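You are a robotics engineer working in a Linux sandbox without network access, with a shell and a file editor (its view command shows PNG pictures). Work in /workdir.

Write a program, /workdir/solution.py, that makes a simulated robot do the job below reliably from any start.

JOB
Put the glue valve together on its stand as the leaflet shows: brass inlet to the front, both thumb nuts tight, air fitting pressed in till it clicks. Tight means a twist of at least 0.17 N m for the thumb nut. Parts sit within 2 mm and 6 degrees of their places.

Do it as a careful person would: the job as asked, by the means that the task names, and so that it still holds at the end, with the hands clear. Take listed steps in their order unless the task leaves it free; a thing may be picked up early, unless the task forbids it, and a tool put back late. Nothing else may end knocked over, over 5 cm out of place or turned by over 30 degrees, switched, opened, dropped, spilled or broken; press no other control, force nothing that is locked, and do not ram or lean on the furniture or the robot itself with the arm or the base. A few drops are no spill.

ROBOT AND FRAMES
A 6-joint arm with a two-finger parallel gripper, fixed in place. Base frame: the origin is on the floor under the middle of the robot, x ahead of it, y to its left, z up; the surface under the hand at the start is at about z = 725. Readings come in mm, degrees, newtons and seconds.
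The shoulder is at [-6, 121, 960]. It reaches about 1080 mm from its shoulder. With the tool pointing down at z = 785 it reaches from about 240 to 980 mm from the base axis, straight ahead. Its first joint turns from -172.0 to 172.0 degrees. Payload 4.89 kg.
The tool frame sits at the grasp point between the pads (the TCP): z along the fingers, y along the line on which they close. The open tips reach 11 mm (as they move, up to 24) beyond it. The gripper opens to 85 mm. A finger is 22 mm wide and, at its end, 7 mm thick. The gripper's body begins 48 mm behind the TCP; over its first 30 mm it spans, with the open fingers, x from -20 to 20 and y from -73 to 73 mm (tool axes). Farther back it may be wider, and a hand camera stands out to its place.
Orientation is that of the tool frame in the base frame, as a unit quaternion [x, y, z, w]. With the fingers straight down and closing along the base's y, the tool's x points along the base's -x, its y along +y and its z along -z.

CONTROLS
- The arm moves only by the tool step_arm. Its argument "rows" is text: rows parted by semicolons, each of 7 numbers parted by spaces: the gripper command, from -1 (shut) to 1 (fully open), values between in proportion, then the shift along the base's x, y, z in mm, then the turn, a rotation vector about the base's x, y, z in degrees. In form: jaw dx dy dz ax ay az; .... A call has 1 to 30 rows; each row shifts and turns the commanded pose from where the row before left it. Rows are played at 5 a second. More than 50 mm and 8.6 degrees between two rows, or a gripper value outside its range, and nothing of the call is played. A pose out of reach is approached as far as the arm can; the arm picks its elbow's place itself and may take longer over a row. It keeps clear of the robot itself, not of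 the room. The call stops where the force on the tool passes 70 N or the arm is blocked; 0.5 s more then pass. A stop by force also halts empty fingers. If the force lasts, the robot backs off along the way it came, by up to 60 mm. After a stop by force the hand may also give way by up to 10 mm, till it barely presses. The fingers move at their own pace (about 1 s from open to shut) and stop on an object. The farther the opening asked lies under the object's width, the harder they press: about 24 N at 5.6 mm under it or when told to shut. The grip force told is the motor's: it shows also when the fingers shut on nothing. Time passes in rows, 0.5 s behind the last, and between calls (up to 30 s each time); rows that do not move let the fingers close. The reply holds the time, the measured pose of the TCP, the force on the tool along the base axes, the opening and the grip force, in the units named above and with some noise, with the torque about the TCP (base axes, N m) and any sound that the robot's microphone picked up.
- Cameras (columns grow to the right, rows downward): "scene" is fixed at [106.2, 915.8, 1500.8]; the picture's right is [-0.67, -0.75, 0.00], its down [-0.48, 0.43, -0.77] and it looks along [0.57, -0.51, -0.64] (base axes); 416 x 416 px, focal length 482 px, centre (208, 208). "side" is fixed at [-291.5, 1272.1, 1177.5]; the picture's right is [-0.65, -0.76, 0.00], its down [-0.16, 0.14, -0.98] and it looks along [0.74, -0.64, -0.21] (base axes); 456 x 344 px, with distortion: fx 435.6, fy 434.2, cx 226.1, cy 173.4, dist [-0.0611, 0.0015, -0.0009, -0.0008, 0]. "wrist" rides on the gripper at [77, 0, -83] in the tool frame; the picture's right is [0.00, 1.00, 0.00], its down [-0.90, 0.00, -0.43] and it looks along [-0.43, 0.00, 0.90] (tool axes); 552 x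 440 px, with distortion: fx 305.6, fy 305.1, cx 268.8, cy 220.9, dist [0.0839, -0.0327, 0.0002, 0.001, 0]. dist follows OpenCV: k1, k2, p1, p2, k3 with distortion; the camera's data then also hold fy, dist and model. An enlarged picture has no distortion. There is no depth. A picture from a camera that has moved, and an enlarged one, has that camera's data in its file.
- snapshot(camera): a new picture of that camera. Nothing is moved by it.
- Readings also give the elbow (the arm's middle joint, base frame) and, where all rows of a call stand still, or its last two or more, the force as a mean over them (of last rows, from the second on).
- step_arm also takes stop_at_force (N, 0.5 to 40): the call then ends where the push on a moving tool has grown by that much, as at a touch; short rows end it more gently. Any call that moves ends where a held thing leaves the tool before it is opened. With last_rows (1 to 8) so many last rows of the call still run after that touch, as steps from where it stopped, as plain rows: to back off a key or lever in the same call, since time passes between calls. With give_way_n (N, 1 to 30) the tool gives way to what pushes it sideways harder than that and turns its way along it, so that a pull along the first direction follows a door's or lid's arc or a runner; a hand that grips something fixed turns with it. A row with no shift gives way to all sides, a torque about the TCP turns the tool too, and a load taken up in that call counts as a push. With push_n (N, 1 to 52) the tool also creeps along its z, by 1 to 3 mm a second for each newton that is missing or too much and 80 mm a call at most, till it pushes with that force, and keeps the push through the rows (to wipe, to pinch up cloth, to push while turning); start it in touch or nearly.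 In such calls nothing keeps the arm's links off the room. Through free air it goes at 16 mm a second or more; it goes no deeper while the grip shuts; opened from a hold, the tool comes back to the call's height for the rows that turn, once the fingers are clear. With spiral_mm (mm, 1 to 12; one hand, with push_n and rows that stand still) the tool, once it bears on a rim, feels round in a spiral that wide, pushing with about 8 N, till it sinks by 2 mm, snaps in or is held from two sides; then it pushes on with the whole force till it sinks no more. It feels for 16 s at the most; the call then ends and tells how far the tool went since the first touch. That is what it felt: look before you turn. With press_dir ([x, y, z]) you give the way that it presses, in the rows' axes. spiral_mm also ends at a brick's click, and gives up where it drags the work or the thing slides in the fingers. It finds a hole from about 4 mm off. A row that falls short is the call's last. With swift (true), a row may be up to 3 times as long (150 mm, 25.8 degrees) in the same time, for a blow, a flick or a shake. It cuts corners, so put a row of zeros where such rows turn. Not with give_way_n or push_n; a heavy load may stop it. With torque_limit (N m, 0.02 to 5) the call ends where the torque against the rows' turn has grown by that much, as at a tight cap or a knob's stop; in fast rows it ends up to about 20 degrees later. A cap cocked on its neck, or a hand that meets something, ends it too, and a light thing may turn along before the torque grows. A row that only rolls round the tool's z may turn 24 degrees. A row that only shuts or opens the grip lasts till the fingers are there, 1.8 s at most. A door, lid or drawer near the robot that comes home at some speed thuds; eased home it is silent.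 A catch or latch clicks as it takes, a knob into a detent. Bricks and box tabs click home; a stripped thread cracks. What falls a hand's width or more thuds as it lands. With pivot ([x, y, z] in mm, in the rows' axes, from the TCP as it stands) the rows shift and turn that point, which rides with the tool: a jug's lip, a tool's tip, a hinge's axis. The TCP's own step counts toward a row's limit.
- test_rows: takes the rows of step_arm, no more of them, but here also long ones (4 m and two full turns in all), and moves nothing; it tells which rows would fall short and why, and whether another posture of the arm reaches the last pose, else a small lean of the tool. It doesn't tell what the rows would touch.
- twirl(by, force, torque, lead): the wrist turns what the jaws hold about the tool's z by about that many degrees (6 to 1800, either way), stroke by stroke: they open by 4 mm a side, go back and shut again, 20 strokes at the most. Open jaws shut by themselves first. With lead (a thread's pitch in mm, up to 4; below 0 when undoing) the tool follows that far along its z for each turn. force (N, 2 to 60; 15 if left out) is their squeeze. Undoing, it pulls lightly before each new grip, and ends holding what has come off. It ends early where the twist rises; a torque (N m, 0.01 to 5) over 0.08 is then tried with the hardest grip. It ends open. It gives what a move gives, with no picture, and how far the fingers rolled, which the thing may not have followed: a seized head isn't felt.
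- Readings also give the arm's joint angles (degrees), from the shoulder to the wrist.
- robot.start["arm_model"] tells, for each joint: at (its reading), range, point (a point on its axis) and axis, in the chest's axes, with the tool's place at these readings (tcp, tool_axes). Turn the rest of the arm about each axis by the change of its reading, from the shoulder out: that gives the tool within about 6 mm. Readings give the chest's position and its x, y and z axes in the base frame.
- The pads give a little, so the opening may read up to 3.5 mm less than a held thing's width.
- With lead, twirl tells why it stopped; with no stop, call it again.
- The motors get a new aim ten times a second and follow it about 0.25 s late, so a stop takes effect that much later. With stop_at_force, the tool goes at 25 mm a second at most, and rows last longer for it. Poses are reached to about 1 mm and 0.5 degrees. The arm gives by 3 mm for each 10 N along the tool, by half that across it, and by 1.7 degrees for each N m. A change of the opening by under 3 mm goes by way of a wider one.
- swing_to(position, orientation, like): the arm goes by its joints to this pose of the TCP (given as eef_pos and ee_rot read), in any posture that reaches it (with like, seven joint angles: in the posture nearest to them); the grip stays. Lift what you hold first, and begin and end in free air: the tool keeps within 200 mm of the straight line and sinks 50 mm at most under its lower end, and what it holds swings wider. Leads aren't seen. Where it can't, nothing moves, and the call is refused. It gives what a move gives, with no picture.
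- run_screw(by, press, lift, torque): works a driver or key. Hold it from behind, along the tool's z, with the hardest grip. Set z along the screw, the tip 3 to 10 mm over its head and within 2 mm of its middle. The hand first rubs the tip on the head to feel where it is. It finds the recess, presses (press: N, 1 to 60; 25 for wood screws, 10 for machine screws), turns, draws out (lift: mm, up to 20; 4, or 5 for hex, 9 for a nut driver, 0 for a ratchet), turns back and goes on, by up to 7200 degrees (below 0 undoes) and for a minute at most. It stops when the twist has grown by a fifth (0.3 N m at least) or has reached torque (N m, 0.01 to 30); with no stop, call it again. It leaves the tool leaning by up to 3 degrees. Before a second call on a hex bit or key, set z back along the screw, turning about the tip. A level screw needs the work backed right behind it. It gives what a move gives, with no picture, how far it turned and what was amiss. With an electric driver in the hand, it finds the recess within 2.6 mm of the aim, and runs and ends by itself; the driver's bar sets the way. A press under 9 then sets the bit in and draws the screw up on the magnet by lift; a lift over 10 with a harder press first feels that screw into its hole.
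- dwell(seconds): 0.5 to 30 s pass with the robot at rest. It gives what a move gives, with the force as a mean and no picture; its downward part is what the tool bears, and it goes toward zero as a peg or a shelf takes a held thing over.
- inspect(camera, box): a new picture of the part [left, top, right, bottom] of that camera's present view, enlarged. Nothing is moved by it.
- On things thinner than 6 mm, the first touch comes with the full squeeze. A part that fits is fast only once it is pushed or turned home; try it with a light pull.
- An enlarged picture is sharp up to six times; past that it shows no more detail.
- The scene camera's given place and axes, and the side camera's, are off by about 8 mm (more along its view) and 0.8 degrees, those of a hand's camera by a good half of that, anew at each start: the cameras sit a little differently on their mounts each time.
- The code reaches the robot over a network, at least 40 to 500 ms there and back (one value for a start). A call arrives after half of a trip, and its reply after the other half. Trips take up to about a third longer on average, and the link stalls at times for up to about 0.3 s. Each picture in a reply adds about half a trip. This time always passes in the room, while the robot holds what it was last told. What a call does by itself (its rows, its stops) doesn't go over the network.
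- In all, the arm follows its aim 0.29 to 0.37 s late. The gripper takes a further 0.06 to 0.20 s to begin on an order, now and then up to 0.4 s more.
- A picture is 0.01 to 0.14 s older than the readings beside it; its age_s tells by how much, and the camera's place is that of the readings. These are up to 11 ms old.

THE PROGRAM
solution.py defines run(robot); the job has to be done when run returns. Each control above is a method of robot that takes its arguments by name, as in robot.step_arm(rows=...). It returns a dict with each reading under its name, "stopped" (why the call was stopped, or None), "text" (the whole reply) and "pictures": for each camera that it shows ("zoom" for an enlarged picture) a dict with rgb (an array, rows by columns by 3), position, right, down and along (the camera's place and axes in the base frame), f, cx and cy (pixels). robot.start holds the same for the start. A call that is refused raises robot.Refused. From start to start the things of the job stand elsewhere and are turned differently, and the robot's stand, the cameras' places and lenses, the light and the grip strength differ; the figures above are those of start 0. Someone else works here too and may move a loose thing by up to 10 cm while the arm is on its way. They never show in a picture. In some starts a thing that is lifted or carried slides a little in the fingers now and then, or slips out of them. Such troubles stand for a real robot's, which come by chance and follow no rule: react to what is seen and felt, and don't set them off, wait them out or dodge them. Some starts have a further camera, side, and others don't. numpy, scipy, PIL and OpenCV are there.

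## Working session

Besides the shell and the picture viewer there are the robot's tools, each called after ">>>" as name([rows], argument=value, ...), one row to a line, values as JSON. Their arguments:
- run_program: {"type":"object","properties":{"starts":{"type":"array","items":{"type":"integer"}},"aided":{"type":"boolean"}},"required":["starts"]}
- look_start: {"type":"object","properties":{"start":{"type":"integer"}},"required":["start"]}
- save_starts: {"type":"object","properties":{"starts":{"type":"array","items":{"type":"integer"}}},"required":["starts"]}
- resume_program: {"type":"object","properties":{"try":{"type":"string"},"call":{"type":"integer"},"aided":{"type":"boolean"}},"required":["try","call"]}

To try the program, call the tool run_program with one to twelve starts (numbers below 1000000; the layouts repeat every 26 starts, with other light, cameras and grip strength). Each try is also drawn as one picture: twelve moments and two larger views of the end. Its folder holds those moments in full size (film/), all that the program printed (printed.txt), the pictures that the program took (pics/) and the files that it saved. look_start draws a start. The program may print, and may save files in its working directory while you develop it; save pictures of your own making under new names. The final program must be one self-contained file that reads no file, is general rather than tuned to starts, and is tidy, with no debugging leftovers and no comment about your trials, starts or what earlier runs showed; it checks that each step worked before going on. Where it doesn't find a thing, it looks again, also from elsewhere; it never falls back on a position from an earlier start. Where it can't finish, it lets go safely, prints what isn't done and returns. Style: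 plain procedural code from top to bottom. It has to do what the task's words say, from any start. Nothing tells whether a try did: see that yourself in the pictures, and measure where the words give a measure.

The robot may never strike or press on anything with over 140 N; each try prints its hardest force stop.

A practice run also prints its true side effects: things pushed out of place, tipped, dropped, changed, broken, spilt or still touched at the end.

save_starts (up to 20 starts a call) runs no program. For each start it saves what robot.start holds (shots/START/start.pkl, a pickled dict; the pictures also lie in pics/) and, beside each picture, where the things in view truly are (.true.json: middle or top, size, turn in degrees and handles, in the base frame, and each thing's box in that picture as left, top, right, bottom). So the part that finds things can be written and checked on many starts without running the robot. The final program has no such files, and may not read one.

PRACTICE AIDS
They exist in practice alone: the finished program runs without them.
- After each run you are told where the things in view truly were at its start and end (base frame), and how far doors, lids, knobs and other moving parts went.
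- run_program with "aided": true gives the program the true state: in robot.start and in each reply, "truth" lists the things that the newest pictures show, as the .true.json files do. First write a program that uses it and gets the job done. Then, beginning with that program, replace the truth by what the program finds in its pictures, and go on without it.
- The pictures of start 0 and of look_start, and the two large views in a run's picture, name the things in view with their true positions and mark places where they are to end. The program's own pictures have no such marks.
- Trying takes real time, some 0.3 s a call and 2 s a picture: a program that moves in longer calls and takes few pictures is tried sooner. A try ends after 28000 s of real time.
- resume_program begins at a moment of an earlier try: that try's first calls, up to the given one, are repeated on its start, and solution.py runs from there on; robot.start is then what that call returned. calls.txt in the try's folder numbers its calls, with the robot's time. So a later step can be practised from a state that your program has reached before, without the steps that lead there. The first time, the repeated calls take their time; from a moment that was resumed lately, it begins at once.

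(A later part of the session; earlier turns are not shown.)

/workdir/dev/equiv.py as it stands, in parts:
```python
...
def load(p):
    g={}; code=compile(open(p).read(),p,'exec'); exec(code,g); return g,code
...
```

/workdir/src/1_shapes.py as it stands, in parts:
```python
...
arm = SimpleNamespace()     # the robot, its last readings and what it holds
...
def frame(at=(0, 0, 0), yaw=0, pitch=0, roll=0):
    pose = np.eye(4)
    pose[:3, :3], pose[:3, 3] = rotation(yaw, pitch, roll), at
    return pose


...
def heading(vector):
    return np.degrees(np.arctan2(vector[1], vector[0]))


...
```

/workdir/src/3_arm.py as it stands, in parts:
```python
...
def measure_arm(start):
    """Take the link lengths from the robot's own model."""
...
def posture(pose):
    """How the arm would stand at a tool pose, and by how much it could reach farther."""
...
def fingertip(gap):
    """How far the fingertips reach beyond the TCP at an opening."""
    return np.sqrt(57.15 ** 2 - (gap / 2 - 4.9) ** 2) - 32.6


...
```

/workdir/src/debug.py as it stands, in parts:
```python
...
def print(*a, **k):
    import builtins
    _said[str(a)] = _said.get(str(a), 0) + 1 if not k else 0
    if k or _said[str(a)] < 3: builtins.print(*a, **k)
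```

```bash
cd /workdir && sed -n 1,420p src/4_job.py
```

```text
# ---------------------------------------------------------------- gripping

TILTS = (0, -12, 12, -24, 24, -30, 30, -35, 35, -40, 40, -45, 45, -54, 54)


def upright_frame(solid, pose):
    """A solid's frame with its axes renamed so that z points up, and its half sizes in it."""
    whole = pose @ solid.pose
    axes = whole[:3, :3].copy()
    if solid.round and abs(axes[2, 2]) < .7:
        side = unit(np.cross((0, 0, 1), axes[:, 2]))
        whole[:3, :3] = np.c_[axes[:, 2], side, np.cross(axes[:, 2], side)]
        return whole, solid.half[[2, 0, 1]]
    order = (abs(axes[2]).argmax() + np.arange(1, 4)) % 3
    flip = np.sign(axes[2, order[2]])
    whole[:3, :3] = axes[:, order] * (1, flip, flip)
    return whole, solid.half[order]


def finger_places(length):
    """Tilts of the hand, each with a place along a side for the pad's lowest corner."""
    shifts = (0, -21, 21, -30, 30) if length > 70 else (0, -8, 8) if length > 30 else (0, -5.5, 5.5)
    places = list(product(TILTS, shifts))
    if length < 30:
        places += [(tilt, np.sign(tilt) * (length / 2 - 1.5 - 22 * np.cos(np.radians(tilt))))
                   for tilt in TILTS if abs(tilt) > 30]
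    return places


def handles(name, pose):
    """The solids by which a part can be held, each with the fingers' headings and a cost."""
    form = SHAPES[name]
    if name in PLATES:
        return [(form.solids[0], range(0, 360, 90), 0)]
    standing = abs(pose[2, 2]) >= .7
    across = range(0, 360, 15 if standing else 180)
    found = [(form.solids[1 if name == FITTING and pose[2, 2] >= .7 else 0], across, 0)]
    if name == NEEDLE:
        found.append((form.solids[1], across, 15))
    if not standing:
        whole = cylinder(form.solids[0].half[0], (0, 2 * form.middle[2]))
        found.append((whole, (90, 270), 50 if name == NEEDLE else 20))
    return found


def grasps_on(name, pose, solid, yaw, awkwardness):
    """The ways to grip a part by one solid from one heading. With a direct one it can go in."""
    level, half = upright_frame(solid, pose)
    length, width = 2 * half[[1, 0] if yaw % 180 == 90 else [0, 1]]
    lowest = apply(inv(level) @ pose, SHAPES[name].hull)[:, 2].min() + 1.5
    standing = solid.round and abs(pose[2, 2]) >= .7
    lying = solid.round and not standing
    rolling = lying and yaw % 180 == 0
    slews = (0,) if standing else (0, -15, 15, -30, 30) if rolling else (0, -11, 11, -22, 22)
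    for slew, (tilt, shift), less in product(slews, finger_places(length), (0, 2.5, 5)):
        roll, skew = (slew, 0) if rolling else (0, slew)
        slant = 11 * np.sin(np.radians(tilt))
        height = max(lowest + abs(slant), half[2] - (17 if lying else 13)) + less
        base = level @ frame(yaw=yaw, roll=roll)
        tips = base @ frame((shift + slant, 0, height))
        hand = frame(pitch=180 - tilt) @ frame((0, 0, -fingertip(width)))
        tool = tips @ frame(yaw=skew) @ hand
        way_in = -pose[:3, 2] @ tool[:3, :3]
        if name == NEEDLE and lying:
            direct = abs(lean(way_in) - 45) < 1 and way_in[0] > 0 and not awkwardness
        else:
            balanced = abs(shift) < (1 if standing else 25)
            direct = lean(way_in) < 1 and width < 40 and balanced and not skew
        cost = abs(tilt) / 4 + abs(roll) / 2 + 2 * abs(skew) + abs(shift) / 2 + 3 * less
        cost += awkwardness + 50 * (not direct)
        cost += sum(40 for failed in arm.failures
                    if norm((failed - tool)[:, 3]) < 15 and norm(turn_between(failed, tool)) < 20)
        yield SimpleNamespace(pose=tool, square=tips @ hand, up=base[:3, 2], width=width,
                              direct=direct, cost=cost)


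def grasps(name, pose):
    """All ways to grip a part, the plainest first."""
    found = [grasp for solid, yaws, awkwardness in handles(name, pose) for yaw in yaws
             for grasp in grasps_on(name, pose, solid, yaw, awkwardness)]
    return sorted(found, key=lambda grasp: grasp.cost)


def next_rest(name, grip, width):
    """The readiest way to lay a part down with a grip: its quarter turns from ready, its pose."""
    repeats = SHAPES[name].repeats
    spins = range(0, 360, repeats) if repeats else [-heading(inv(grip)[:, 2])]
    ways = list(enumerate(ways_to_lie(name)))[:1 if name == NEEDLE else 3]
    for (turns, tipped), spin in product(ways, spins):
        rest = on_floor(name, tipped @ frame(yaw=spin), np.zeros(3))
        tool = rest @ inv(grip)
        if lean(-tool[:3, 2]) < 58 and clears_floor(tool, width, .5):
            return turns, rest
    return 3, None


def entry_height(name):
    """How far above its place a part first meets the rods or its hole."""
    return {NEEDLE: 36, FITTING: 9}.get(name, ROD_TOP - PLACES[name][2])


def best_place(name, grip, width):
    """Of the alike poses of a part in the valve, the one that leaves the hand most room."""
    best = 0, None
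    for spin in range(0, 360, SHAPES[name].repeats or 15):
        place = bench.at[STAND] @ frame(PLACES[name], spin)
        tool = place @ inv(grip)
        entry = raised(tool, entry_height(name) + 12)
        stance = posture(entry)
        if stance.spare > 3 and abs(stance.roll) < 160:
            room = min(clearance(entry, width + 6, [name]),
                       clearance(raised(tool, 14 * (name == NEEDLE)), width + 6, [name, *PLATES]))
            merit = min(room, 6) + min(stance.spare, 40) / 20 + 2 - abs(stance.roll) / 90
            if room > .5 and merit > best[0]:
                best = merit, place
    return best[1]


def pads_bear(name, grip, width):
    """Tell whether the pads cover the part where it has that width."""
    x, y, z = apply(grip, SHAPES[name].hull).T
    between = y[(abs(x) < 9.7) & (z < fingertip(width) - 1)]
    return len(between) > 0 and np.ptp(between) > width - 2.5


def approach(name, pose, grasp, gap):
    """The pose from which the hand can come and to which it can take the part, if there is one."""
    for direction in (grasp.up, -grasp.pose[:3, 2]):
        shifts = [frame(length * direction) for length in (45, 33, 22, 11)]
        if all(clearance(shift @ grasp.pose, gap, [name]) > .6 and is_possible(name, shift @ pose)
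               for shift in shifts):
            return shifts[0] @ grasp.pose
    return None


def best_grasp(name, pose, direct_only=False):
    """The grasp that is plainest, has most room and brings the part nearest to being ready."""
    hull, best = apply(pose, SHAPES[name].hull), (np.inf, None)
    for grasp in grasps(name, pose):
        if grasp.cost >= best[0] or direct_only and not grasp.direct:
            continue
        stance, grip = posture(grasp.pose), inv(grasp.square) @ pose
        if not pads_bear(name, grip, grasp.width):
            continue
        room_shut = clearance(grasp.pose, grasp.width, [name])
        if room_shut < .6:
            continue
        detour = 60 * next_rest(name, grip, grasp.width)[0]
        for spread in (16, 7):
            gap = min(grasp.width + spread, OPEN)
            cost = (grasp.cost + detour * (not grasp.direct) + (16 - spread) / 2
                    + abs(stance.roll) / 40 + max(0, 15 - stance.spare))
            if cost >= best[0] or distance(fingers(gap)[0], grasp.pose, hull).min() < 1.5:
                continue
            room = min(clearance(grasp.pose, gap, [name]), room_shut)
            cost += 3 * max(0, 9 - room)
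            above = approach(name, pose, grasp, gap) if room > .6 and cost < best[0] else None
            if above is None:
                continue
            if grasp.direct and best_place(name, grip, grasp.width) is None:
                grasp.direct, grasp.cost, cost = False, grasp.cost + 50, cost + 50 + detour
            if cost < best[0] and (grasp.direct or not direct_only):
                grasp.gap, grasp.above, best = gap, above, (cost, grasp)
    return best[1]


def is_at_stand(point, within):
    return norm((point - bench.at[STAND][:3, 3])[:2]) < within


def is_over_stand(point):
    return is_at_stand(point, 70) and point[2] > bench.z + 35


def rise():
    """Go straight up till the hand and its load are clear of the bench and of the rods."""
    points = fingers(arm.gap)[1]
    if arm.held:
        points = np.r_[points, apply(arm.grip, SHAPES[arm.held].hull)]
    lowest = apply(arm.pose, points)[:, 2].min()
    missing = bench.z + (ROD_TOP + 12 if is_over_stand(arm.pose[:3, 3]) else 38) - lowest
    if missing > 3:
        move(raised(arm.pose, missing), 10)


def free_hand():
    """Open the fingers if they are shut, and take them up."""
    if arm.asked_gap == SHUT:
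        set_gap(min(arm.gap + 8, OPEN))
    rise()


def pick_up(name):
    """Grip a part and lift it. A direct grip has two chances to put it in, any other none."""
    grasp = best_grasp(name, bench.at[name])
    if grasp is None:
        raise Setback(f'the {name} cannot be gripped where it lies')
    arm.failures.append(grasp.pose)
    set_gap(grasp.gap)
    travel(grasp.above)
    shift = last_look(name)
    settle(shift @ grasp.above, .8)
    if feel(shift @ grasp.pose, 5, 4) > 3:
        glide(grasp.above, 10)
        look_around(middle_of(name))
        raise Setback(f'the fingers met something on their way to the {name}')
    if arm.reply['stopped']:
        move(raised(arm.pose, 1))
    set_gap(SHUT)
    if not max(grasp.width - 4.5, 1) < arm.gap < grasp.width + (3 if grasp.direct else 9):
        raise Setback(f'the fingers did not close on the {name}')
    arm.failures.pop()
    arm.held, arm.width, arm.chances = name, grasp.width, 2 * grasp.direct
    miss = inv(arm.pose) @ shift @ grasp.pose
    miss[1, 3] = 0  # the fingers centre what they close on
    arm.grip = miss @ inv(grasp.square) @ bench.at.pop(name)
    if not is_over_stand((arm.pose @ arm.grip)[:3, 3]):
        glide(shift @ grasp.above, 8)
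    rise()


def let_go(spread=7):
    """Open the fingers a little and draw them up off the part."""
    name, arm.held = arm.held, None
    bench.at[name] = face_up(name, arm.pose @ arm.grip)
    set_gap(min(arm.width + spread, OPEN))
    move(raised(arm.pose, 45), 10)
    rise()


def room_on_bench(spots):
    """How far each spot on the bench is from the nearest thing, seen from above."""
    shadows = [apply(place, SHAPES[name].hull)[:, :2] for name, place in bench.at.items()]
    shadows += [(shadow + shadow.mean(0)) / 2 for shadow in shadows]
    return KDTree(np.concatenate(shadows)).query(spots[..., :2])[0]


def carry(goal, climb):
    """Take the held part to a goal, low over free bench for as long as can be, lest it slip."""
    name, form = arm.held, SHAPES[arm.held]
    start, end = (apply(pose @ arm.grip, form.middle)[:2] for pose in (arm.pose, goal))

    def cost(first, last):
        rooms = room_on_bench(np.linspace(first, last, 20))
        crowding = np.clip(form.radius + 15 - rooms, 0, 25).mean(0)
        return norm(last - first, axis=-1) * (1 + crowding / 5)

    def low(spot):
        return on_floor(name, goal @ arm.grip, np.r_[spot, bench.z + 38]) @ inv(arm.grip)

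    ring = circle(0, 1, .3)[:, 0, :2]
    feet = end + (np.r_[105 * ring, 140 * ring] if climb else np.zeros((1, 2)))
    bends = (start + end) / 2 + np.array(list(product(range(-200, 201, 40), repeat=2)))
    costs = cost(start, bends)[:, None] + cost(bends[:, None], feet) + 2 * cost(feet, end)
    free = [clearance(low(foot), arm.gap, load=True) > 12 for foot in feet]
    for index in np.where(free, costs, np.inf).argsort(axis=None)[:40 * any(free)]:
        bend, foot = low(bends[index // len(feet)]), low(feet[index % len(feet)])
        if clearance(bend, arm.gap, load=True) > 12:
            for corner in (bend, foot, raised(foot, goal[2, 3] - foot[2, 3]))[:3 if climb else 1]:
                travel(corner)
            break
    travel(goal)


def free_spots():
    """Free spots on the bench within easy reach, the handiest first."""
    middle = heading(bench.at[STAND][:3, 3] - arm.shoulder)
    spots = np.array([apply(frame((*arm.shoulder[:2], bench.z), middle + bearing), (radius, 0, 0))
                      for bearing in range(-40, 31, 4) for radius in range(480, 780, 40)])
    rooms = room_on_bench(spots)
    costs = norm(spots - arm.pose[:3, 3], axis=1) + 8 * np.maximum(100 - rooms, 0)
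    for failed in arm.failures:
        costs += 400 * (norm(spots - failed[:3, 3], axis=1) < 110)
    return spots[[index for index in costs.argsort() if rooms[index] > 60]]


def possible_rests(name, tipped):
    """Poses on the bench at which the hand can let go of the held part, the handiest first."""
    for spot in free_spots():
        rests = [on_floor(name, frame(yaw=yaw) @ tipped, spot) for yaw in range(0, 360, 30)]
        for rest in sorted(rests, key=lambda rest: norm(turn_between(arm.pose @ arm.grip, rest))):
            low, high = (raised(rest @ inv(arm.grip), height) for height in (1, 45))
            roomy = (clearance(tool, arm.width + 8) > 20 for tool in (low, high))
            if posture(high).spare > 15 and all(roomy):
                yield rest


def best_rest(name):
    """Where and how to lay the held part down so that it can be gripped better."""
    turns, tipped = next_rest(name, arm.grip, arm.width)
    if tipped is None:
        tipped = arm.pose @ arm.grip
    rests = list(islice(possible_rests(name, tipped), 20))
    if not rests:
        raise Setback(f'no free spot was found for the {name}')
    for rest in rests:
        lying = face_up(name, rest)
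        grasp = best_grasp(name, lying, direct_only=not turns)
        if grasp and posture(grasp.pose).spare > 20:
            if grasp.direct or next_rest(name, inv(grasp.square) @ lying, grasp.width)[0] < turns:
                return rest
    return rests[0]


def lay_down():
    name, rest = arm.held, best_rest(arm.held)
    arm.failures.append(rest)
    carry(raised(rest @ inv(arm.grip), 38), climb=False)
    measure_in_hand(HELD_ASKEW)
    glide(raised(rest @ inv(arm.grip), 26), 10)
    if feel(raised(rest @ inv(arm.grip), -4), 3) > 12:
        raise Setback(f'the {name} touched down too early')
    arm.failures.pop()
    let_go(12)
    bench.at[name] = face_up(name, rest)


def measure_in_hand(freedom):
    """See how the part sits in the fingers; tell whether it was seen."""
    name, form = arm.held, SHAPES[arm.held]
    pose = arm.pose @ arm.grip
    picture = close_up(name, apply(pose, form.middle), form.radius + 10)
    turns = about_middle(name, pose, np.outer((0, -6, 6, -14, 14, -24, 24), arm.pose[:3, 1]))
    starts = [pose] + [slide(picture, name, [turn], 12, .5)[1] for turn in turns]
    scores, poses = zip(*(refine([picture], form, start, freedom, arm.pose) for start in starts))
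    best = np.argmax(scores - .006 * np.arange(len(scores)))
    if scores[best] > .35:
        arm.grip = inv(arm.pose) @ poses[best]
    return scores[best] > .35


# ---------------------------------------------------------------- assembling

def bring_to_entry(name):
    """Carry the held part to just over its rods or hole; return the tool pose that seats it."""
    place = best_place(name, arm.grip, arm.width)
    if place is None:
        raise Setback(f'the {name} cannot be put in with this grip')
    height = ROD_TOP + (22 if name == FITTING else 14) - PLACES[name][2]
    over = raised(place, height) @ inv(arm.grip)
    if norm((over - arm.pose)[:2, 3]) > 160:
        carry(over, climb=True)
    else:
        travel(over)
    if not measure_in_hand(HELD_SQUARE):
        raise Setback(f'the {name} is not seen in the fingers')
    settle(raised(place, entry_height(name) + 3) @ inv(arm.grip))
    return place @ inv(arm.grip)


def lower(goal, slack, force, step):
    """Lower the held part to within slack of a goal; if it catches, feel round for the way in."""
    if arm.pose[2, 3] > goal[2, 3] + slack and feel(goal, force, step) > slack:
        play([row()], push_n=force, spiral_mm=2.5, press_dir=[0, 0, -1])
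        if arm.pose[2, 3] > goal[2, 3] + slack:
            raise Setback(f'the {arm.held} did not slide into its place')


def put_plate(name):
    seated = bring_to_entry(name)
    lower(raised(seated, entry_height(name) - 8), 2, 5, 1)
    lower(raised(seated, -3), 12, 8, 3)
    let_go()


def put_needle(name):
    """Guide the needle in as far as the fingers allow; it slides the last bit by itself."""
    seated = bring_to_entry(name)
    lower(raised(seated, entry_height(name) - 8), 2, 4, 1)
    lower(raised(seated, 6), 12, 4, 2)
    let_go()


def put_nut(name):
    """Set a nut on its rod, start its thread with a third of a turn, and run it down."""
    seated = bring_to_entry(name)
    lower(raised(seated, 2), 6.3, 4, 1)
    pivot = (arm.pose @ arm.grip - arm.pose)[:3, 3].tolist()
    play([row((0, 0, -1.5))] + [row((0, 0, -.02), (0, 0, -7))] * 17, pivot=pivot, torque_limit=.15)
    arm.held = None
    bench.at[name] = arm.pose @ arm.grip
    tighten(name)


def tighten(name):
    """Twirl a nut till the wrist feels it tight, then once more with the hardest grip."""
    height = max(bench.at[name][2, 3] - bench.z, PLACES[name][2]) + 6 + fingertip(25)
    point = apply(bench.at[STAND], (*PLACES[name][:2], height))
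    set_gap(37)
    if norm(arm.pose[:3, 3] - point) > 15:
        travel(frame(point + (0, 0, 35), heading(bench.at[STAND][:, 0]), 180))
    settle(frame(point, heading(-arm.pose[:, 0]), 180), .6)
    for _ in range(5):
        reply = take_readings(arm.robot.twirl(by=1800, force=15, torque=TIGHT + .015, lead=1))
        if reply['stopped']:
            break
    if 'twist' not in (reply['stopped'] or ''):
        raise Setback(f'the {name} did not become tight')
    take_readings(arm.robot.twirl(by=90, force=60, torque=TIGHT + .1, lead=1))
    move(raised(arm.pose, 45), 10)


def put_fitting(name):
    """Press the fitting in till it clicks, and listen that it does not pop out again."""
    seated = bring_to_entry(name)
    arm.heard = ''
    lower(raised(seated, 3), 2.5, 4, 1)
    feel(raised(seated, -8), 8, 1)
    if 'snap' not in arm.heard:
        raise Setback(f'the {name} did not click')
    let_go()
    if 'pop' in arm.heard.split('snap')[-1]:
        raise Setback(f'the {name} came out again')


def is_in_place(name):
    """Look at the valve, and tell whether a part sits in its place."""
    form, place = SHAPES[name], bench.at[STAND] @ frame(PLACES[name])
```

```bash
cd /workdir && sed -n 420,700p src/4_job.py; cat dev/lib.py; cat dev/ed.py; cat src/debug.py; ls dev
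```

```text
    form, place = SHAPES[name], bench.at[STAND] @ frame(PLACES[name])
    point = apply(place, form.middle)
    set_gap(OPEN)
    for yaw in (20, -20):
        travel(viewing_pose(point, 240, heading(place[:, 0]) + yaw, 20))
        picture = close_up(name, point, form.radius + 10)
        score, pose = refine([picture], form, place, (.5, .5, 5, 1, 1, 1))
        if score > .55 and norm(apply(pose, form.middle) - point) < 1.9:
            bench.at[name] = place
            return True
    return False


def advance(name):
    """Take a part one stage on from where it is; tell whether it has reached its place."""
    if not arm.held:
        free_hand()
        last_seen = middle_of(name) if name in bench.at else bench.expected.get(name, arm.shoulder)
        if name in (*PLATES, NEEDLE) and is_over_stand(last_seen) and is_in_place(name):
            return True
        locate(name)
        if name in NUTS and norm(bench.at[name][:3, 3] - apply(bench.at[STAND], PLACES[name])) < 5:
            tighten(name)
            return is_in_place(name)
        pick_up(name)
    rise()
    if not arm.chances:
        lay_down()
        return False
    arm.chances -= 1
    if name in PLATES:
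        put_plate(name)
    elif name == NEEDLE:
        put_needle(name)
    elif name in NUTS:
        put_nut(name)
    else:
        put_fitting(name)
    if not is_in_place(name):
        raise Setback(f'the {name} is not seen in its place')
    return True


def keep_trying(tries, step, *arguments):
    """Repeat a step till it reports success; tell whether it did."""
    for _ in range(tries):
        try:
            if step(*arguments):
                return True
        except (Setback, arm.robot.Refused) as setback:
            print(f'Setback: {setback}.')
            if isinstance(setback, DeadEnd):
                break
    return False


def is_still_tight(name):
    rise()
    tighten(name)
    return is_in_place(name)


def put_down():
    if arm.held:
        rise()
        lay_down()
    return True


def clear_stand(name):
    """Lay a part aside if it lies at the stand's foot, where the valve would overhang it."""
    if not arm.held:
        free_hand()
        locate(name)
        if is_at_stand(middle_of(name), 55):
            pick_up(name)
            arm.chances = 0
    return put_down()


def assemble():
    for name in PLACES:
        if name not in bench.at or is_at_stand(middle_of(name), 55):
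            keep_trying(5, clear_stand, name)
    for name in PLACES:
        if name == FITTING and not keep_trying(2, is_still_tight, NUTS[0]):
            bench.done.remove(NUTS[0])
        if not keep_trying(24, advance, name):
            return
        bench.done.append(name)


def withdraw():
    """Take the hand clear of the work. What it still holds is set down right below."""
    if arm.held:
        feel(raised(arm.pose, bench.z - arm.pose[2, 3]), 4)
        let_go()
    set_gap(min(arm.gap + 8, OPEN))
    rise()
    move(raised(arm.pose, 40))
    return True


def prepare(robot):
    start = robot.start
    arm.robot, arm.held, arm.asked_gap = robot, None, OPEN
    arm.fingers, arm.heard, arm.failures = {}, '', []
    take_readings(start)
    measure_arm(start)
    lens = camera.lens = start['pictures']['wrist']
    axes = Rotation.from_matrix(np.c_[lens['right'], lens['down'], lens['along']])
    camera.mount = inv(arm.pose) @ nudge(np.r_[lens['position'], axes.as_rotvec(degrees=True)])
    bench.z, bench.at, bench.expected, bench.done, bench.fallen = 725, {}, {}, [], set()
    move(raised(arm.pose, max(bench.z + 330 - arm.pose[2, 3], 0)))


def run(robot):
    prepare(robot)
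    if keep_trying(3, find_everything):
        assemble()
        keep_trying(3, put_down)
        keep_trying(2, withdraw)
    left = [name for name in PLACES if name not in bench.done]
    print(f'Not done: {", ".join(left)}.' if left else 'The valve is put together.')
import glob,pickle,json,time,sys
from PIL import Image
for f in sorted(glob.glob('/workdir/src/[0-9]*.py')): exec(compile(open(f).read(),f,'exec'))
camera.correction=np.eye(4); bench.z=725.
def overlay(pic,items,crop=None,size=400):
    im=np.clip(pic.rgb*1.3,0,255).astype(np.uint8)
    if crop is None: c=np.array(im.shape[1::-1])/2;h=im.shape[1]/2
    else:
        c=project(pic,crop[0]); h=crop[1]*pic.f/norm(pic.eye-crop[0])
    k=size/2/h
    M=np.array([[k,0,size/2-k*c[0]],[0,k,size/2-k*c[1]]])
    im=cv2.warpAffine(im,M,(size,size),flags=cv2.INTER_CUBIC)
    for j,(name,pose,txt) in enumerate(items):
        for u in project(pic,visible_edges(pic,SHAPES[name],pose)[:,0]):
            v=M@[*u,1]; cv2.circle(im,(int(v[0]*16),int(v[1]*16)),10,(255,0,0),-1,cv2.LINE_AA,4)
        cv2.putText(im,txt,(2,12+14*j),0,.42,(255,255,0))
    return im
def sheet(ims,cols,name='/workdir/pics/a.png'):
    ims=list(ims)
    while len(ims)%cols: ims.append(ims[0]*0)
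    Image.fromarray(np.vstack([np.hstack(ims[i:i+cols]) for i in range(0,len(ims),cols)])).save(name)
def loadpic(f):
    if f.endswith('pkl'):
        d=pickle.load(open(f,'rb')); d=d['pictures']['zoom'] if 'pictures' in d else d
    else:
        d=json.load(open(f[:-4]+'.json')); d['rgb']=np.array(Image.open(f).convert('RGB'))
    return as_picture(d)
def restore(path):
    n,a,c,b=pickle.load(open(path,'rb')); vars(arm).update(a); vars(camera).update(c); vars(bench).update(b)
    if not hasattr(bench,'fallen'): bench.fallen=set()
    vars(arm).setdefault('failures', [])
def fp(T):
    e = Rotation.from_matrix(T[:3, :3]).as_euler('ZXY', degrees=True)
    return '[%.1f %.1f %.1f | z%.1f x%.1f y%.1f]' % (*T[:3, 3], *e)
def big(q):
    q.rgb=q.rgb.astype(np.float32); q.unexplained=np.ones(q.rgb.shape[:2],np.float32); return q
def frompng(f):
    d=json.load(open(f[:-4]+'.json')); rgb=np.array(Image.open(f).convert('RGB'),np.float32)
    pose=nudge(np.r_[d['position'],Rotation.from_matrix(np.c_[d['right'],d['down'],d['along']]).as_rotvec(degrees=True)])
    return aimed(SimpleNamespace(rgb=cv2.GaussianBlur(rgb,(0,0),.7),f=d['f'],centre=np.array([d['cx'],d['cy']])-.5,unexplained=np.ones(rgb.shape[:2],np.float32),blinds=[]),pose)
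import re,glob
def _find(test):
    hits=[f for f in sorted(glob.glob('/workdir/src/*.py')) if test(open(f).read())]
    assert hits, 'not found'
    return hits[0]
def sub(old,new):
    try: f=_find(lambda s: old in s)
    except AssertionError: print('MISSING:',old[:70]); return
    s=open(f).read(); assert s.count(old)==1,(s.count(old),old); open(f,'w').write(s.replace(old,new))
def fn(name,new):
    f=_find(lambda s: f'\ndef {name}(' in s); s=open(f).read()
    a=s.index(f'\ndef {name}(')+1; m=re.search(r'\n\n\n',s[a:]); b=a+m.start()+1 if m else len(s)
    new=new.strip('\n')+'\n'
    if new=='\n': new=''; b+=2
    open(f,'w').write(s[:a]+new+s[b:])


# ======== development hooks
import pickle as _pk, time as _tm, traceback as _tb
from PIL import Image as _Im
_log = open('log.txt', 'w'); _ims = []; _last = []; _n = [0]; _truth = {}
def _p(*a):
    print(*a, file=_log); _log.flush()
def _fp(T):
    e = Rotation.from_matrix(T[:3, :3]).as_euler('ZXY', degrees=True)
    if abs(e[1]) > 90: e = [e[0] + 180, 180 - e[1], e[2] + 180]
    return '[%.1f %.1f %.1f | z%.1f x%.1f y%.1f]' % (*T[:3, 3], *e)
def _fmt(v):
    if isinstance(v, np.ndarray): return _fp(v) if v.shape == (4, 4) else str(v.round(1))
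    if isinstance(v, (tuple, list)): return '(' + ','.join(_fmt(x) for x in v[:9]) + ')'
    if isinstance(v, SimpleNamespace):
        if hasattr(v, 'direct'): return f'grasp{_fp(v.pose)} w{v.width} gap{getattr(v,"gap",0)} direct={v.direct} cost{v.cost:.0f} spare{posture(v.pose).spare:.0f}'
        return '.'
    if isinstance(v, (float, np.floating)): return '%.2f' % v
    return str(v)
def _overlay(pic, form, pose, txt, size=330):
    im = np.clip(pic.rgb * 1.3, 0, 255).astype(np.uint8)
    mid = apply(pose, form.middle); c = project(pic, mid); h = (form.radius + 8) * pic.f / norm(pic.eye - mid); k = size / 2 / h
    M = np.array([[k, 0, size / 2 - k * c[0]], [0, k, size / 2 - k * c[1]]])
    im = cv2.warpAffine(im, M, (size, size), flags=cv2.INTER_AREA)
    for u in project(pic, visible_edges(pic, form, pose)[:, 0]):
        v = M @ [*u, 1]; cv2.circle(im, (int(v[0] * 16), int(v[1] * 16)), 9, (255, 0, 0), -1, cv2.LINE_AA, 4)
    cv2.putText(im, txt, (2, 12), 0, .42, (255, 255, 0))
    _Im.fromarray(im).save('o%03d.jpg' % len(_ims), quality=88); _ims.append(0)
def _small(q): return SimpleNamespace(**{**vars(q), 'rgb': q.rgb.astype(np.float16), 'unexplained': None})
class _Spy:
    def __init__(s, r): s.r = r; s.start = r.start; s.Refused = r.Refused
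    def __getattr__(s, n):
        def f(**k):
            if _tm.process_time() > 700 or _n[0] > 1600: raise RuntimeError('dev guard')
            r = getattr(s.r, n)(**k); _n[0] += 1
            for t in r.get('truth') or []: _truth[t['name']] = t
            if 'eef_pos' in r:
                o = {a: b for a, b in k.items() if a != 'rows'}
                rows = np.array([x.split() for x in k['rows'].split(';')], float) if 'rows' in k else np.zeros((1, 7))
                extra = ' | '.join(l[:330] for l in r['text'].split('\n') if l.split(':')[0] not in ('t','eef_pos','ee_rot','contact_force','ft_torque','finger_gap','gripper_force','elbow','chest position','chest axes','joint angles',"joints allow a turn about the tool's z of"))
                _p(f"      #{_n[0]} {n[:5]} {len(rows)}x d{rows[:, 1:4].sum(0).round(1)} {o or ''} -> {r['eef_pos']} F{r['contact_force']} T{r['ft_torque']} gap{r['finger_gap']} g{r['gripper_force']} {('STOP ' + r['stopped'] * (n == 'twirl')) if r['stopped'] else ''} {extra}".replace("the force on the tool changed by as much as was asked; the commanded pose now lies on the row's line, as far along as the tool got", 'force'))
            return r
        return f
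def _wrap(name, enter=False):
    f = globals().get(name)
    if f is None: return
    def g(*a, **k):
        if enter: _p(f'> {name} {_fmt(a)} #{_n[0]} cpu{_tm.process_time():.0f}')
        if name in ('advance',): _pk.dump((_n[0], {k: v for k, v in vars(arm).items() if k != 'robot'}, vars(camera), {k: v for k, v in vars(bench).items() if k != 'pictures'}), open(f'state{_n[0]}.pkl', 'wb'))
        g0 = getattr(arm, 'grip', None)
        try: r = f(*a, **k)
        except Setback as e:
            if not hasattr(e, 'told'): e.told = 1; _p(f'!! {name}: {e} #{_n[0]}')
            raise
        if name == 'refine':
            if a[0][-1].blinds and _tb.extract_stack()[-2].name not in ('<genexpr>', 'measure_in_hand', 'sightings', 'calibrate', 'find_tumbled'):
                nm = [n for n in SHAPES if SHAPES[n] is a[1]]; nm = nm[0] if nm else '?'
                _p(f'    refine o{len(_ims)} #{_n[0]} {nm} {len(a[0])} {_fmt(r)} moved {norm((r[1]-a[2])[:3,3]):.1f}'); _overlay(a[0][-1], a[1], r[1], f'{len(_ims)} #{_n[0]} {nm} {r[0]:.2f}')
        elif name == 'calibrate': _p('  calib', _fp(camera.mount), _fp(bench.at[STAND]))
        elif name == 'measure_in_hand': _p(f'  in hand o{len(_ims)}', _fp(arm.grip), 'was', _fp(g0), _fmt(sc := agreement(_last[-1], SHAPES[arm.held], arm.pose @ arm.grip))); _overlay(_last[-1], SHAPES[arm.held], arm.pose @ arm.grip, f'{len(_ims)} #{_n[0]} hand {sc:.2f}')
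        elif name == 'close_up':
            _last.append(r); del _last[:-3]
        elif name == 'likely_poses':
            if all(hasattr(q, 'likely') for q in _last[:2]) and len(_last) == 3: _pk.dump((a[1], a[2], [_small(q) for q in _last], dict(vars(camera)), dict(vars(bench)), dict(_truth)), open(f'tumble{_n[0]}.pkl', 'wb')); _last[:] = _last[:0]
        elif name == 'note_sightings':
            _p('  sightings', len(a[0]), a[1][:2], '->', r)
            if len(a[1]) != 2 and a[1] != [HOLDER] and a[1] != [STAND]: _pk.dump((a[1], [_small(q) for q in a[0]], dict(vars(camera)), dict(vars(bench)), dict(_truth)), open(f'sight{_n[0]}.pkl', 'wb'))
        elif name == 'find_everything':
            for n in bench.at: _p('  ', n, _fp(bench.at[n]), middle_of(n).round(1))
            _p('  MISSING', set(SHAPES) - set(bench.at))
        elif not enter and 'direct_only' not in k: _p(f'  {name} {_fmt(a[:1])} = {_fmt(r)}')
        return r
    globals()[name] = g
for _f in ('refine', 'calibrate', 'measure_in_hand', 'best_grasp', 'note_sightings', 'measure', 'find_everything', 'is_in_place', 'last_look', 'close_up', 'likely_poses', 'find_tumbled'): _wrap(_f)
for _f in ('advance', 'withdraw', 'pick_up', 'lay_down', 'put_plate', 'put_needle', 'put_nut', 'put_fitting', 'survey', 'recover', 'tighten', 'press_fitting', 'drag_nearer', 'stand_in_holder'): _wrap(_f, True)
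_run = run
def _restore(robot, path):
    n, a, c, b = _pk.load(open(path, 'rb')); vars(arm).update(a); vars(camera).update(c); vars(bench).update(b); _n[0] = n
    vars(arm).setdefault('failures', []); vars(bench).setdefault('fallen', set())
    arm.robot = robot; take_readings(robot.start)
def run(robot):
    try: globals().get('_trial', _run)(_Spy(robot))
    except Exception: _p(_tb.format_exc()); print(_tb.format_exc()[-100:])
    _p('end cpu', _tm.process_time())
_said = {}
def print(*a, **k):
    import builtins
    _said[str(a)] = _said.get(str(a), 0) + 1 if not k else 0
    if k or _said[str(a)] < 3: builtins.print(*a, **k)
ba.py
ba2.py
base0.py
c1.py
d1.py
d2.py
dims.py
early.py
ed.py
equiv.py
extremes.py
f1.py
faces.py
false1.py
hand.py
hand1.py
hand2.py
hand3.py
layouts.py
leaf.py
lib.py
m2.py
margins.py
mc.py
mc2.py
meas.py
nscore.py
nuts.py
seq.py
slips.py
t1.py
t2.py
t3.py
t4.py
tum.py
v0.py
x0.npy
x1.npy
```

```bash
cd /workdir && cat src/1_shapes.py
```

```text
"""Put the glue valve together on its stand.

The hand camera surveys the bench and is calibrated on the stand. Each part is then
found by fitting its edges in pictures, gripped, measured again in the fingers, set in
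its place by feel and checked. Lengths are in mm, angles in degrees, poses are 4 x 4.
"""
from functools import cache
from itertools import islice, permutations, product
from types import SimpleNamespace

import cv2
import numpy as np
from numpy.linalg import inv, norm
from scipy.optimize import least_squares
from scipy.spatial import KDTree
from scipy.spatial.transform import Rotation


class Setback(Exception):
    """A step did not work, and may be tried again."""


class DeadEnd(Setback):
    """A step did not work, and there is no use in trying it again."""


arm = SimpleNamespace()     # the robot, its last readings and what it holds
camera = SimpleNamespace()  # the hand camera's lens, mount and colours
bench = SimpleNamespace()   # the bench's height and where the things on it were last seen


# ---------------------------------------------------------------- poses

@cache
def rotation(yaw, pitch, roll):
    return Rotation.from_euler('ZYX', [yaw, pitch, roll], degrees=True).as_matrix()


def frame(at=(0, 0, 0), yaw=0, pitch=0, roll=0):
    pose = np.eye(4)
    pose[:3, :3], pose[:3, 3] = rotation(yaw, pitch, roll), at
    return pose


def nudge(six):
    """The pose given by a shift and a rotation vector."""
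    pose = frame(six[:3])
    pose[:3, :3] = Rotation.from_rotvec(six[3:], degrees=True).as_matrix()
    return pose


def raised(pose, height):
    return frame((0, 0, height)) @ pose


def apply(pose, points):
    return np.asarray(points, float) @ pose[:3, :3].T + pose[:3, 3]


def unit(vectors):
    return vectors / np.maximum(norm(vectors, axis=-1, keepdims=True), 1e-9)


def wrap(angle):
    return (angle + 180) % 360 - 180


def heading(vector):
    return np.degrees(np.arctan2(vector[1], vector[0]))


def lean(vector):
    """The angle between a unit vector and straight up."""
    return np.degrees(np.arccos(np.clip(vector[2], -1, 1)))


def tipping(first, second):
    """The rotation vector that takes one direction into another."""
    axis = np.cross(first, second)
    return unit(axis) * np.degrees(np.arctan2(norm(axis), np.dot(first, second)))


def turn_between(first, second):
    return Rotation.from_matrix(second[:3, :3] @ first[:3, :3].T).as_rotvec(degrees=True)


# ---------------------------------------------------------------- shapes

def box(x, y, z, colour=None, within=np.eye(4)):
    spans = np.array([x, y, z], float)
    return SimpleNamespace(round=False, pose=within @ frame(spans.mean(1)),
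                           half=abs(spans[:, 1] - spans[:, 0]) / 2, colour=colour)


def cylinder(radius, z, colour=None, within=np.eye(4)):
    solid = box((-radius, radius), (-radius, radius), z, colour, within)
    solid.round = True
    return solid


def line(start, end, spacing):
    """Points along an edge, each with the edge's direction."""
    count = int(norm(end - start) / spacing) + 1
    points = start + (np.arange(count)[:, None] + .5) / count * (end - start)
    return np.stack([points, np.tile(unit(end - start), (count, 1))], 1)


def circle(centre, radius, spacing):
    angles = np.linspace(0, 2 * np.pi, max(16, int(2 * np.pi * radius / spacing)), endpoint=False)
    out = np.c_[np.cos(angles), np.sin(angles), 0 * angles]
    return np.stack([centre + radius * out, np.cross([0, 0, 1], out)], 1)


def moved_edges(pose, edges):
    return edges @ pose[:3, :3].T + [pose[:3, 3], (0, 0, 0)]


def solid_edges(solid, spacing):
    """A box's edges, or a cage round a cylinder."""
    if solid.round:
        edges = [circle((0, 0, end * solid.half[2]), solid.half[0], spacing) for end in (-1, 1)]
        edges += [line(a, b, spacing) for a, b in zip(edges[0][::2, 0], edges[1][::2, 0])]
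    else:
        corners = np.array(list(product((-1, 1), repeat=3)))
        edges = [line(a * solid.half, b * solid.half, spacing)
                 for a in corners for b in corners if (a != b).sum() == 1 and b.sum() > a.sum()]
    return moved_edges(solid.pose, np.concatenate(edges))


def cage(solids, spacing):
    return np.concatenate([solid_edges(solid, spacing)[:, 0] for solid in solids])


def shape(solids, rings, spacing, repeats=360):
    """A thing made of solids, with rings (x, y, z, radius) on their faces.

    spacing parts the points on its edges. It looks alike after a turn by repeats (0: any turn).
    """
    edges = [solid_edges(solid, spacing) for solid in solids if not solid.round]
    edges += [circle(ring[:3], ring[3], spacing) for ring in rings]
    hull = cage(solids, 4)
    middle = (hull.min(0) + hull.max(0)) / 2
    return SimpleNamespace(solids=solids, edges=np.concatenate(edges), spacing=spacing, hull=hull,
                           repeats=repeats, middle=middle, radius=norm(hull - middle, axis=1).max())


def plate(height, colour, bore, inlet=()):
    holes = [(0, y, z, radius) for z in (0, height)
             for y, radius in ((-ROD_Y, 3.55), (0, bore), (ROD_Y, 3.55))]
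    return shape([box((-17, 17), (-37, 37), (0, height), colour), *inlet], holes, 2.5,
                 360 if inlet else 180)


def distance(solids, pose, points):
    """How far each point lies outside the solids (below 0: inside)."""
    nearest = np.full(np.shape(points)[:-1], np.inf)
    for solid in solids:
        x, y, z = np.moveaxis(abs(apply(inv(pose @ solid.pose), points)), -1, 0)
        if solid.round:
            over = np.array([np.hypot(x, y) - solid.half[0], z - solid.half[2]])
        else:
            over = np.array([x - solid.half[0], y - solid.half[1], z - solid.half[2]])
        outside = np.sqrt((np.maximum(over, 0) ** 2).sum(0))
        nearest = np.minimum(nearest, outside + np.minimum(over.max(0), 0))
    return nearest


# A part's origin is under its middle as it sits in the valve. The stand's is on the bench,
# midway between its rods. The front is toward -x.
ROD_Y, ROD_TOP = 26, 116
TIGHT = .17
SEAT, CHAMBER, GLAND, NEEDLE, CYLINDER, COVER, FITTING = (
    'seat plate', 'glue chamber', 'gland plate', 'piston needle', 'air cylinder',
    'cylinder cover', 'air fitting')
NUTS = ('first thumb nut', 'second thumb nut')
PLATES = (SEAT, CHAMBER, GLAND, CYLINDER, COVER)
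PINS = (NEEDLE, FITTING)
STAND, HOLDER, LEAFLET = 'stand', 'holder', 'leaflet'
SCREWS = list(product((-33.2, 38.3), (-48.3, 48.3)))
INLET = frame((-17, 0, 10), pitch=-90)
NUT = shape([cylinder(12.5, (5, 16), 'grey'), cylinder(7, (0, 5))],
            [(0, 0, 16, 3.4), (0, 0, 16, 12.5), (0, 0, 5, 12.5), (0, 0, 0, 7), (0, 0, 0, 3.4)],
            spacing=1.5, repeats=0)
SHAPES = {
    SEAT: plate(10, 'grey', 2.6),
    CHAMBER: plate(20, 'grey', 2.7, [cylinder(6, (0, 5), None, INLET),
                                     cylinder(4.5, (5, 18), 'brass', INLET)]),
    GLAND: plate(10, 'brass', 2.6),
    NEEDLE: shape([cylinder(9.5, (37.5, 51.5)), cylinder(2, (4.5, 36)),
                   cylinder(7.8, (36, 53), 'not blue'), cylinder(.7, (0, 1))],
                  [(0, 0, 36, 8.2), (0, 0, 42.7, 9.55), (0, 0, 45.4, 9.55), (0, 0, 53, 7.8)],
                  spacing=1.2, repeats=0),
    CYLINDER: plate(22, 'blue', 10.3),
    COVER: plate(10, 'black', 4.3),
    NUTS[0]: NUT,
    NUTS[1]: NUT,
    FITTING: shape([cylinder(6.7, (14.7, 32.8), 'blue'), cylinder(7.7, (32.8, 36)),
                    cylinder(7.2, (8.6, 14.7)), cylinder(3.2, (.1, 8.6))],
                   [(0, 0, 36, 3), (0, 0, 36, 7.75), (0, 0, 14.7, 6.75), (0, 0, 8.6, 7.2),
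                    (0, 0, 0, 2.4)],
                   spacing=1.2, repeats=0),
    STAND: shape([box((-44, 48.8), (-59, 59), (0, 5.3), 'grey'),
                  box((-16.9, 16.9), (-37, 37), (24, 35.3)),
                  box((16.5, 31), (-24.9, 24.9), (5.3, 33.3)),
                  *[cylinder(2.9, (35.3, ROD_TOP - 1), None, frame((0, y, 0)))
                    for y in (-ROD_Y, ROD_Y)],
                  *[cylinder(5, (5.3, 8.3), None, frame((x, y, 0))) for x, y in SCREWS]],
                 [(x, y, 8.3, radius) for x, y in SCREWS for radius in (2, 5)], spacing=4),
    HOLDER: shape([box((-55, 55), (-25, 25), (0, 40), 'grey')], [(-30, 0, 40, 2.8)], spacing=4),
    LEAFLET: shape([box((0, 313), (-223, 223), (-185, -1), None, frame(pitch=-65))], [],
                   spacing=50),
}
# The order of work, and each part's place on the stand.
PLACES = {SEAT: (0, 0, 36), CHAMBER: (0, 0, 46), GLAND: (0, 0, 66), NEEDLE: (0, 0, 40),
          CYLINDER: (0, 0, 76), COVER: (0, 0, 98), NUTS[0]: (0, ROD_Y, 108),
          NUTS[1]: (0, -ROD_Y, 108), FITTING: (0, 0, 99)}
IN_HOLDER = frame((30, 0, 31))


def alike(name):
    return NUTS if name in NUTS else (name,)


def on_floor(name, pose, spot):
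    """The pose shifted so that the thing rests on a spot, with its middle over it."""
    form = SHAPES[name]
    foot = np.r_[apply(pose, form.middle)[:2], apply(pose, form.hull)[:, 2].min()]
    return frame(spot - foot) @ pose


def ways_to_lie(name):
    """The ways in which a thing can rest: ready to go in, then by quarter turns less ready."""
    usual = (0, 90) if name in PLATES else (0, 90, 180)
    pitches = {NEEDLE: (90, 180), STAND: (0,), HOLDER: (0,)}.get(name, usual)
    return [frame(pitch=pitch) for pitch in pitches]


def face_up(name, pose):
    """A plate's faces are alike, so the upper one counts as its top. On edge, it keeps its top."""
    if name in PLATES and pose[2, 2] < -.2:
        return pose @ frame((0, 0, 2 * SHAPES[name].middle[2]), roll=180)
    return pose
```

>>> save_starts(starts=[729255])

```text
shots/729255: start.pkl, pics/000_scene.true.json, pics/000_wrist.true.json, pics/000_side.true.json
```

```bash
cd /workdir && cat dev/mc.py; echo ------; cat dev/mc2.py; echo -----; cat dev/layouts.py; grep -l drag_nearer bak/* 2>/dev/null | head; nproc
```

```text
__name__='x'
exec(open('/workdir/dev/layouts.py').read())
rng=np.random.default_rng(0); tot=bad=0
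for s in range(26):
    setup(s); bench.at[LEAFLET]=bench.at[STAND]@frame((178,0,0)); o=[]
    for n in (*PLATES,NEEDLE,*NUTS):
        P=bench.at[n]; R=norm((middle_of(n)-arm.shoulder)[:2])
        if R<900: continue
        t=time.time(); g=best_grasp(n,P)
        txt=f'{s} {n} {R:.0f} '+('NONE' if g is None else f'tilt{lean(-g.pose[:3,2]):.0f} c{g.cost:.0f} sp{posture(g.pose).spare:.0f} room{clearance(g.pose,g.gap,[n]):.0f}')+f' {time.time()-t:.1f}s |'
        if R>950:
          for a in range(0,360,30):
            Q=frame(frame(yaw=a)[:3,0]*90)@P; bench.at.pop(n); 
            if room_on_bench(apply(Q,SHAPES[n].hull)).min()>15 and distance(SHAPES[LEAFLET].solids,bench.at[LEAFLET],apply(Q,SHAPES[n].hull)).min()>10:
                bench.at[n]=Q; g=best_grasp(n,Q); tot+=1
                if g is None: bad+=1; txt+=f' {norm((middle_of(n)-arm.shoulder)[:2]):.0f}'
            bench.at[n]=P
        print(txt,flush=True)
print(bad,tot)
------
# parts resting against things
__name__='x'; exec(open('/workdir/dev/layouts.py').read())
rng=np.random.default_rng(int(sys.argv[1])); arm.fingers={}
def room(name,pose):
    f=SHAPES[name]; P=apply(pose,np.r_[f.hull,(f.hull+f.middle)/2])
    return min((min(distance(SHAPES[o].solids,p,P).min(), distance(f.solids,pose,apply(p,SHAPES[o].hull)).min()),o) for o,p in bench.at.items())
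from collections import Counter
tot=Counter(); bad=Counter(); t0=time.time(); fails=[]
while time.time()-t0<float(sys.argv[2]):
    s=int(rng.integers(26)); setup(s); name=list(PLACES)[rng.integers(9)]
    bench.at[LEAFLET]=bench.at[STAND]@frame((rng.uniform(150,180),0,0))
    if len(bench.at)<12: continue
    for n in PLACES:
        if n==name: break
        bench.at[n]=bench.at[STAND]@frame(PLACES[n]); bench.done.append(n)
    src=middle_of(name); bench.at.pop(name); st=bench.at[STAND][:3,3]
    ways=ways_to_lie(name); tip=frame(pitch=90) if name in PINS else ways[0] if name in PLATES and rng.random()<.7 else ways[rng.integers(len(ways))]
    at=st+(src-st)*rng.random()**2+rng.normal(0,25,3); at[2]=725
    onplate=distance(SHAPES[STAND].solids[:1],bench.at[STAND],at+(0,0,2))<0; at[2]+=5.4*onplate
    pose=on_floor(name,frame(yaw=rng.uniform(0,360))@tip,at)
    if room(name,pose)[0]<0: continue
    d=frame(yaw=rng.uniform(0,360))[:3,0] if name in PLATES or abs(pose[2,2])>.5 else np.cross(pose[:3,2],(0,0,1))
    for k in range(10 if name in PLATES or abs(pose[2,2])>.5 or onplate else 200):
        if room(name,frame(d)@pose)[0]<0: break
        pose=frame(d)@pose
    r,o=room(name,pose)
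    if r>8: continue
    bench.at[name]=pose; key=(name if name in PINS else 'nut' if name in NUTS else 'plate', 'foot' if onplate else o if o in (STAND,HOLDER,LEAFLET) else 'part'); tot[key]+=1
    if best_grasp(name,pose) is None:
        bad[key]+=1; fails.append((s,name,dict(bench.at),list(bench.done))); print(key,s,(apply(pose,SHAPES[name].middle)-st).round(),pose[:3,2].round(1),round(heading(pose[:,1])))
print({k:(bad[k],tot[k]) for k in sorted(tot)}); pickle.dump(fails,open(f'/tmp/fails{sys.argv[1]}.pkl','wb'))
-----
exec(open('/workdir/dev/lib.py').read())
restore(sorted(glob.glob('/workdir/runs/022_start19/state*.pkl'))[0])
def truth(s):
    T={}
    for f in glob.glob(f'/workdir/shots/{s}/pics/000_*.true.json'):
        for t in json.load(open(f))['things']: T[(t['name'],tuple(t['centre']))]=t
    return list(T.values())
def setup(s):
    st=pickle.load(open(f'/workdir/shots/{s}/start.pkl','rb')); measure_arm(st)
    bench.at={}; bench.z=725; nuts=list(NUTS); arm.failures=[]; arm.held=None; bench.done=[]
    for t in truth(s):
        n=t['name']; c=np.array(t['centre'])
        if n=='thumb nut': bench.at[nuts.pop(0)]=frame((*c[:2],725))
        elif n in PLATES: bench.at[n]=on_floor(n,frame(yaw=t['yaw']+90),np.r_[c[:2],725])
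        elif n==FITTING:
            bench.at[n]=frame((*c[:2],756)); bench.at[HOLDER]=frame((c[0]-30,c[1],725)); bench.at[STAND]=frame((c[0]-40,c[1]+140,725))
        elif n==NEEDLE: bench.at[n]=on_floor(n,frame(yaw=t['yaw']+90,pitch=90),np.r_[c[:2],725])
        elif n==LEAFLET: bench.at[n]=frame((*c[:2],725),t['yaw']+90)@frame((-72,0,0))
if __name__=='__main__':
    print(arm.upper,arm.fore,arm.offset,arm.wrist,arm.hand, fp(bench.at[LEAFLET]))
    for s in range(26):
        setup(s); print(s,arm.shoulder.round(), LEAFLET in bench.at, len(bench.at), {n.split()[-1][:5] if 'plate' not in n else n[:4]:int(norm((middle_of(n)-arm.shoulder)[:2])) for n in PLACES if n in bench.at and norm((middle_of(n)-arm.shoulder)[:2])>930})
    print([t for t in truth(19) if t['name']==LEAFLET])
    for tilt in (35,45,50,55,60,65,70):
      o=[]
      for yaw in range(-60,61,15):
        r=900
        while True:
            P=frame((arm.shoulder[0]+r,arm.shoulder[1],725+1.5+11*np.sin(np.radians(tilt))),yaw,180-tilt)@frame((0,0,-fingertip(25)))
            if posture(P).spare<0: break
            r+=2
        o.append((r,int(posture(P).links[:,2].min()-725)))
      print(tilt,o)
2
```

```bash
cd /workdir && cat > dev/far.py <<'EOF'
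exec(open('dev/lib.py').read())
s=pickle.load(open('shots/729255/start.pkl','rb'))
measure_arm(s); arm.fingers={}; arm.failures=[]; arm.held=None
print(vars(arm))
p=np.array([882,766-9,735.])
out=heading(p-arm.shoulder); print('out',out,norm((p-arm.shoulder)[:2]))
for tilt in range(0,86,10):
    print(tilt,[ (d,round(posture(frame(p,out+d,180-tilt)@frame((0,0,-fingertip(34)))).spare)) for d in (-45,-30,-20,-10,0,10,20,30,45)])
EOF
python dev/far.py
```

```text
{'shoulder': array([6.010e+01, 1.000e-01, 9.599e+02]), 'upper': np.float64(424.9833294837642), 'fore': np.float64(391.9830246991275), 'offset': np.float64(134.04036000000002), 'wrist': np.float64(100.07503999999999), 'hand': np.float64(242.1), 'fingers': {}, 'failures': [], 'held': None}
out 42.64243501089455 1117.3259238020032
0 [(-45, -195), (-30, -195), (-20, -195), (-10, -195), (0, -195), (10, -195), (20, -195), (30, -195), (45, -195)]
10 [(-45, -163), (-30, -156), (-20, -152), (-10, -150), (0, -149), (10, -150), (20, -152), (30, -155), (45, -163)]
20 [(-45, -135), (-30, -121), (-20, -114), (-10, -110), (0, -109), (10, -110), (20, -113), (30, -120), (45, -134)]
30 [(-45, -113), (-30, -93), (-20, -83), (-10, -77), (0, -75), (10, -76), (20, -81), (30, -89), (45, -109)]
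40 [(-45, -97), (-30, -73), (-20, -61), (-10, -53), (0, -50), (10, -51), (20, -57), (30, -67), (45, -90)]
50 [(-45, -91), (-30, -63), (-20, -48), (-10, -39), (0, -35), (10, -36), (20, -43), (30, -54), (45, -79)]
60 [(-45, -96), (-30, -63), (-20, -47), (-10, -36), (0, -31), (10, -33), (20, -41), (30, -54), (45, -79)]
70 [(-45, -112), (-30, -76), (-20, -57), (-10, -44), (0, -39), (10, -42), (20, -52), (30, -67), (45, -94)]
80 [(-45, -141), (-30, -99), (-20, -77), (-10, -63), (0, -58), (10, -62), (20, -74), (30, -93), (45, -1)]
```

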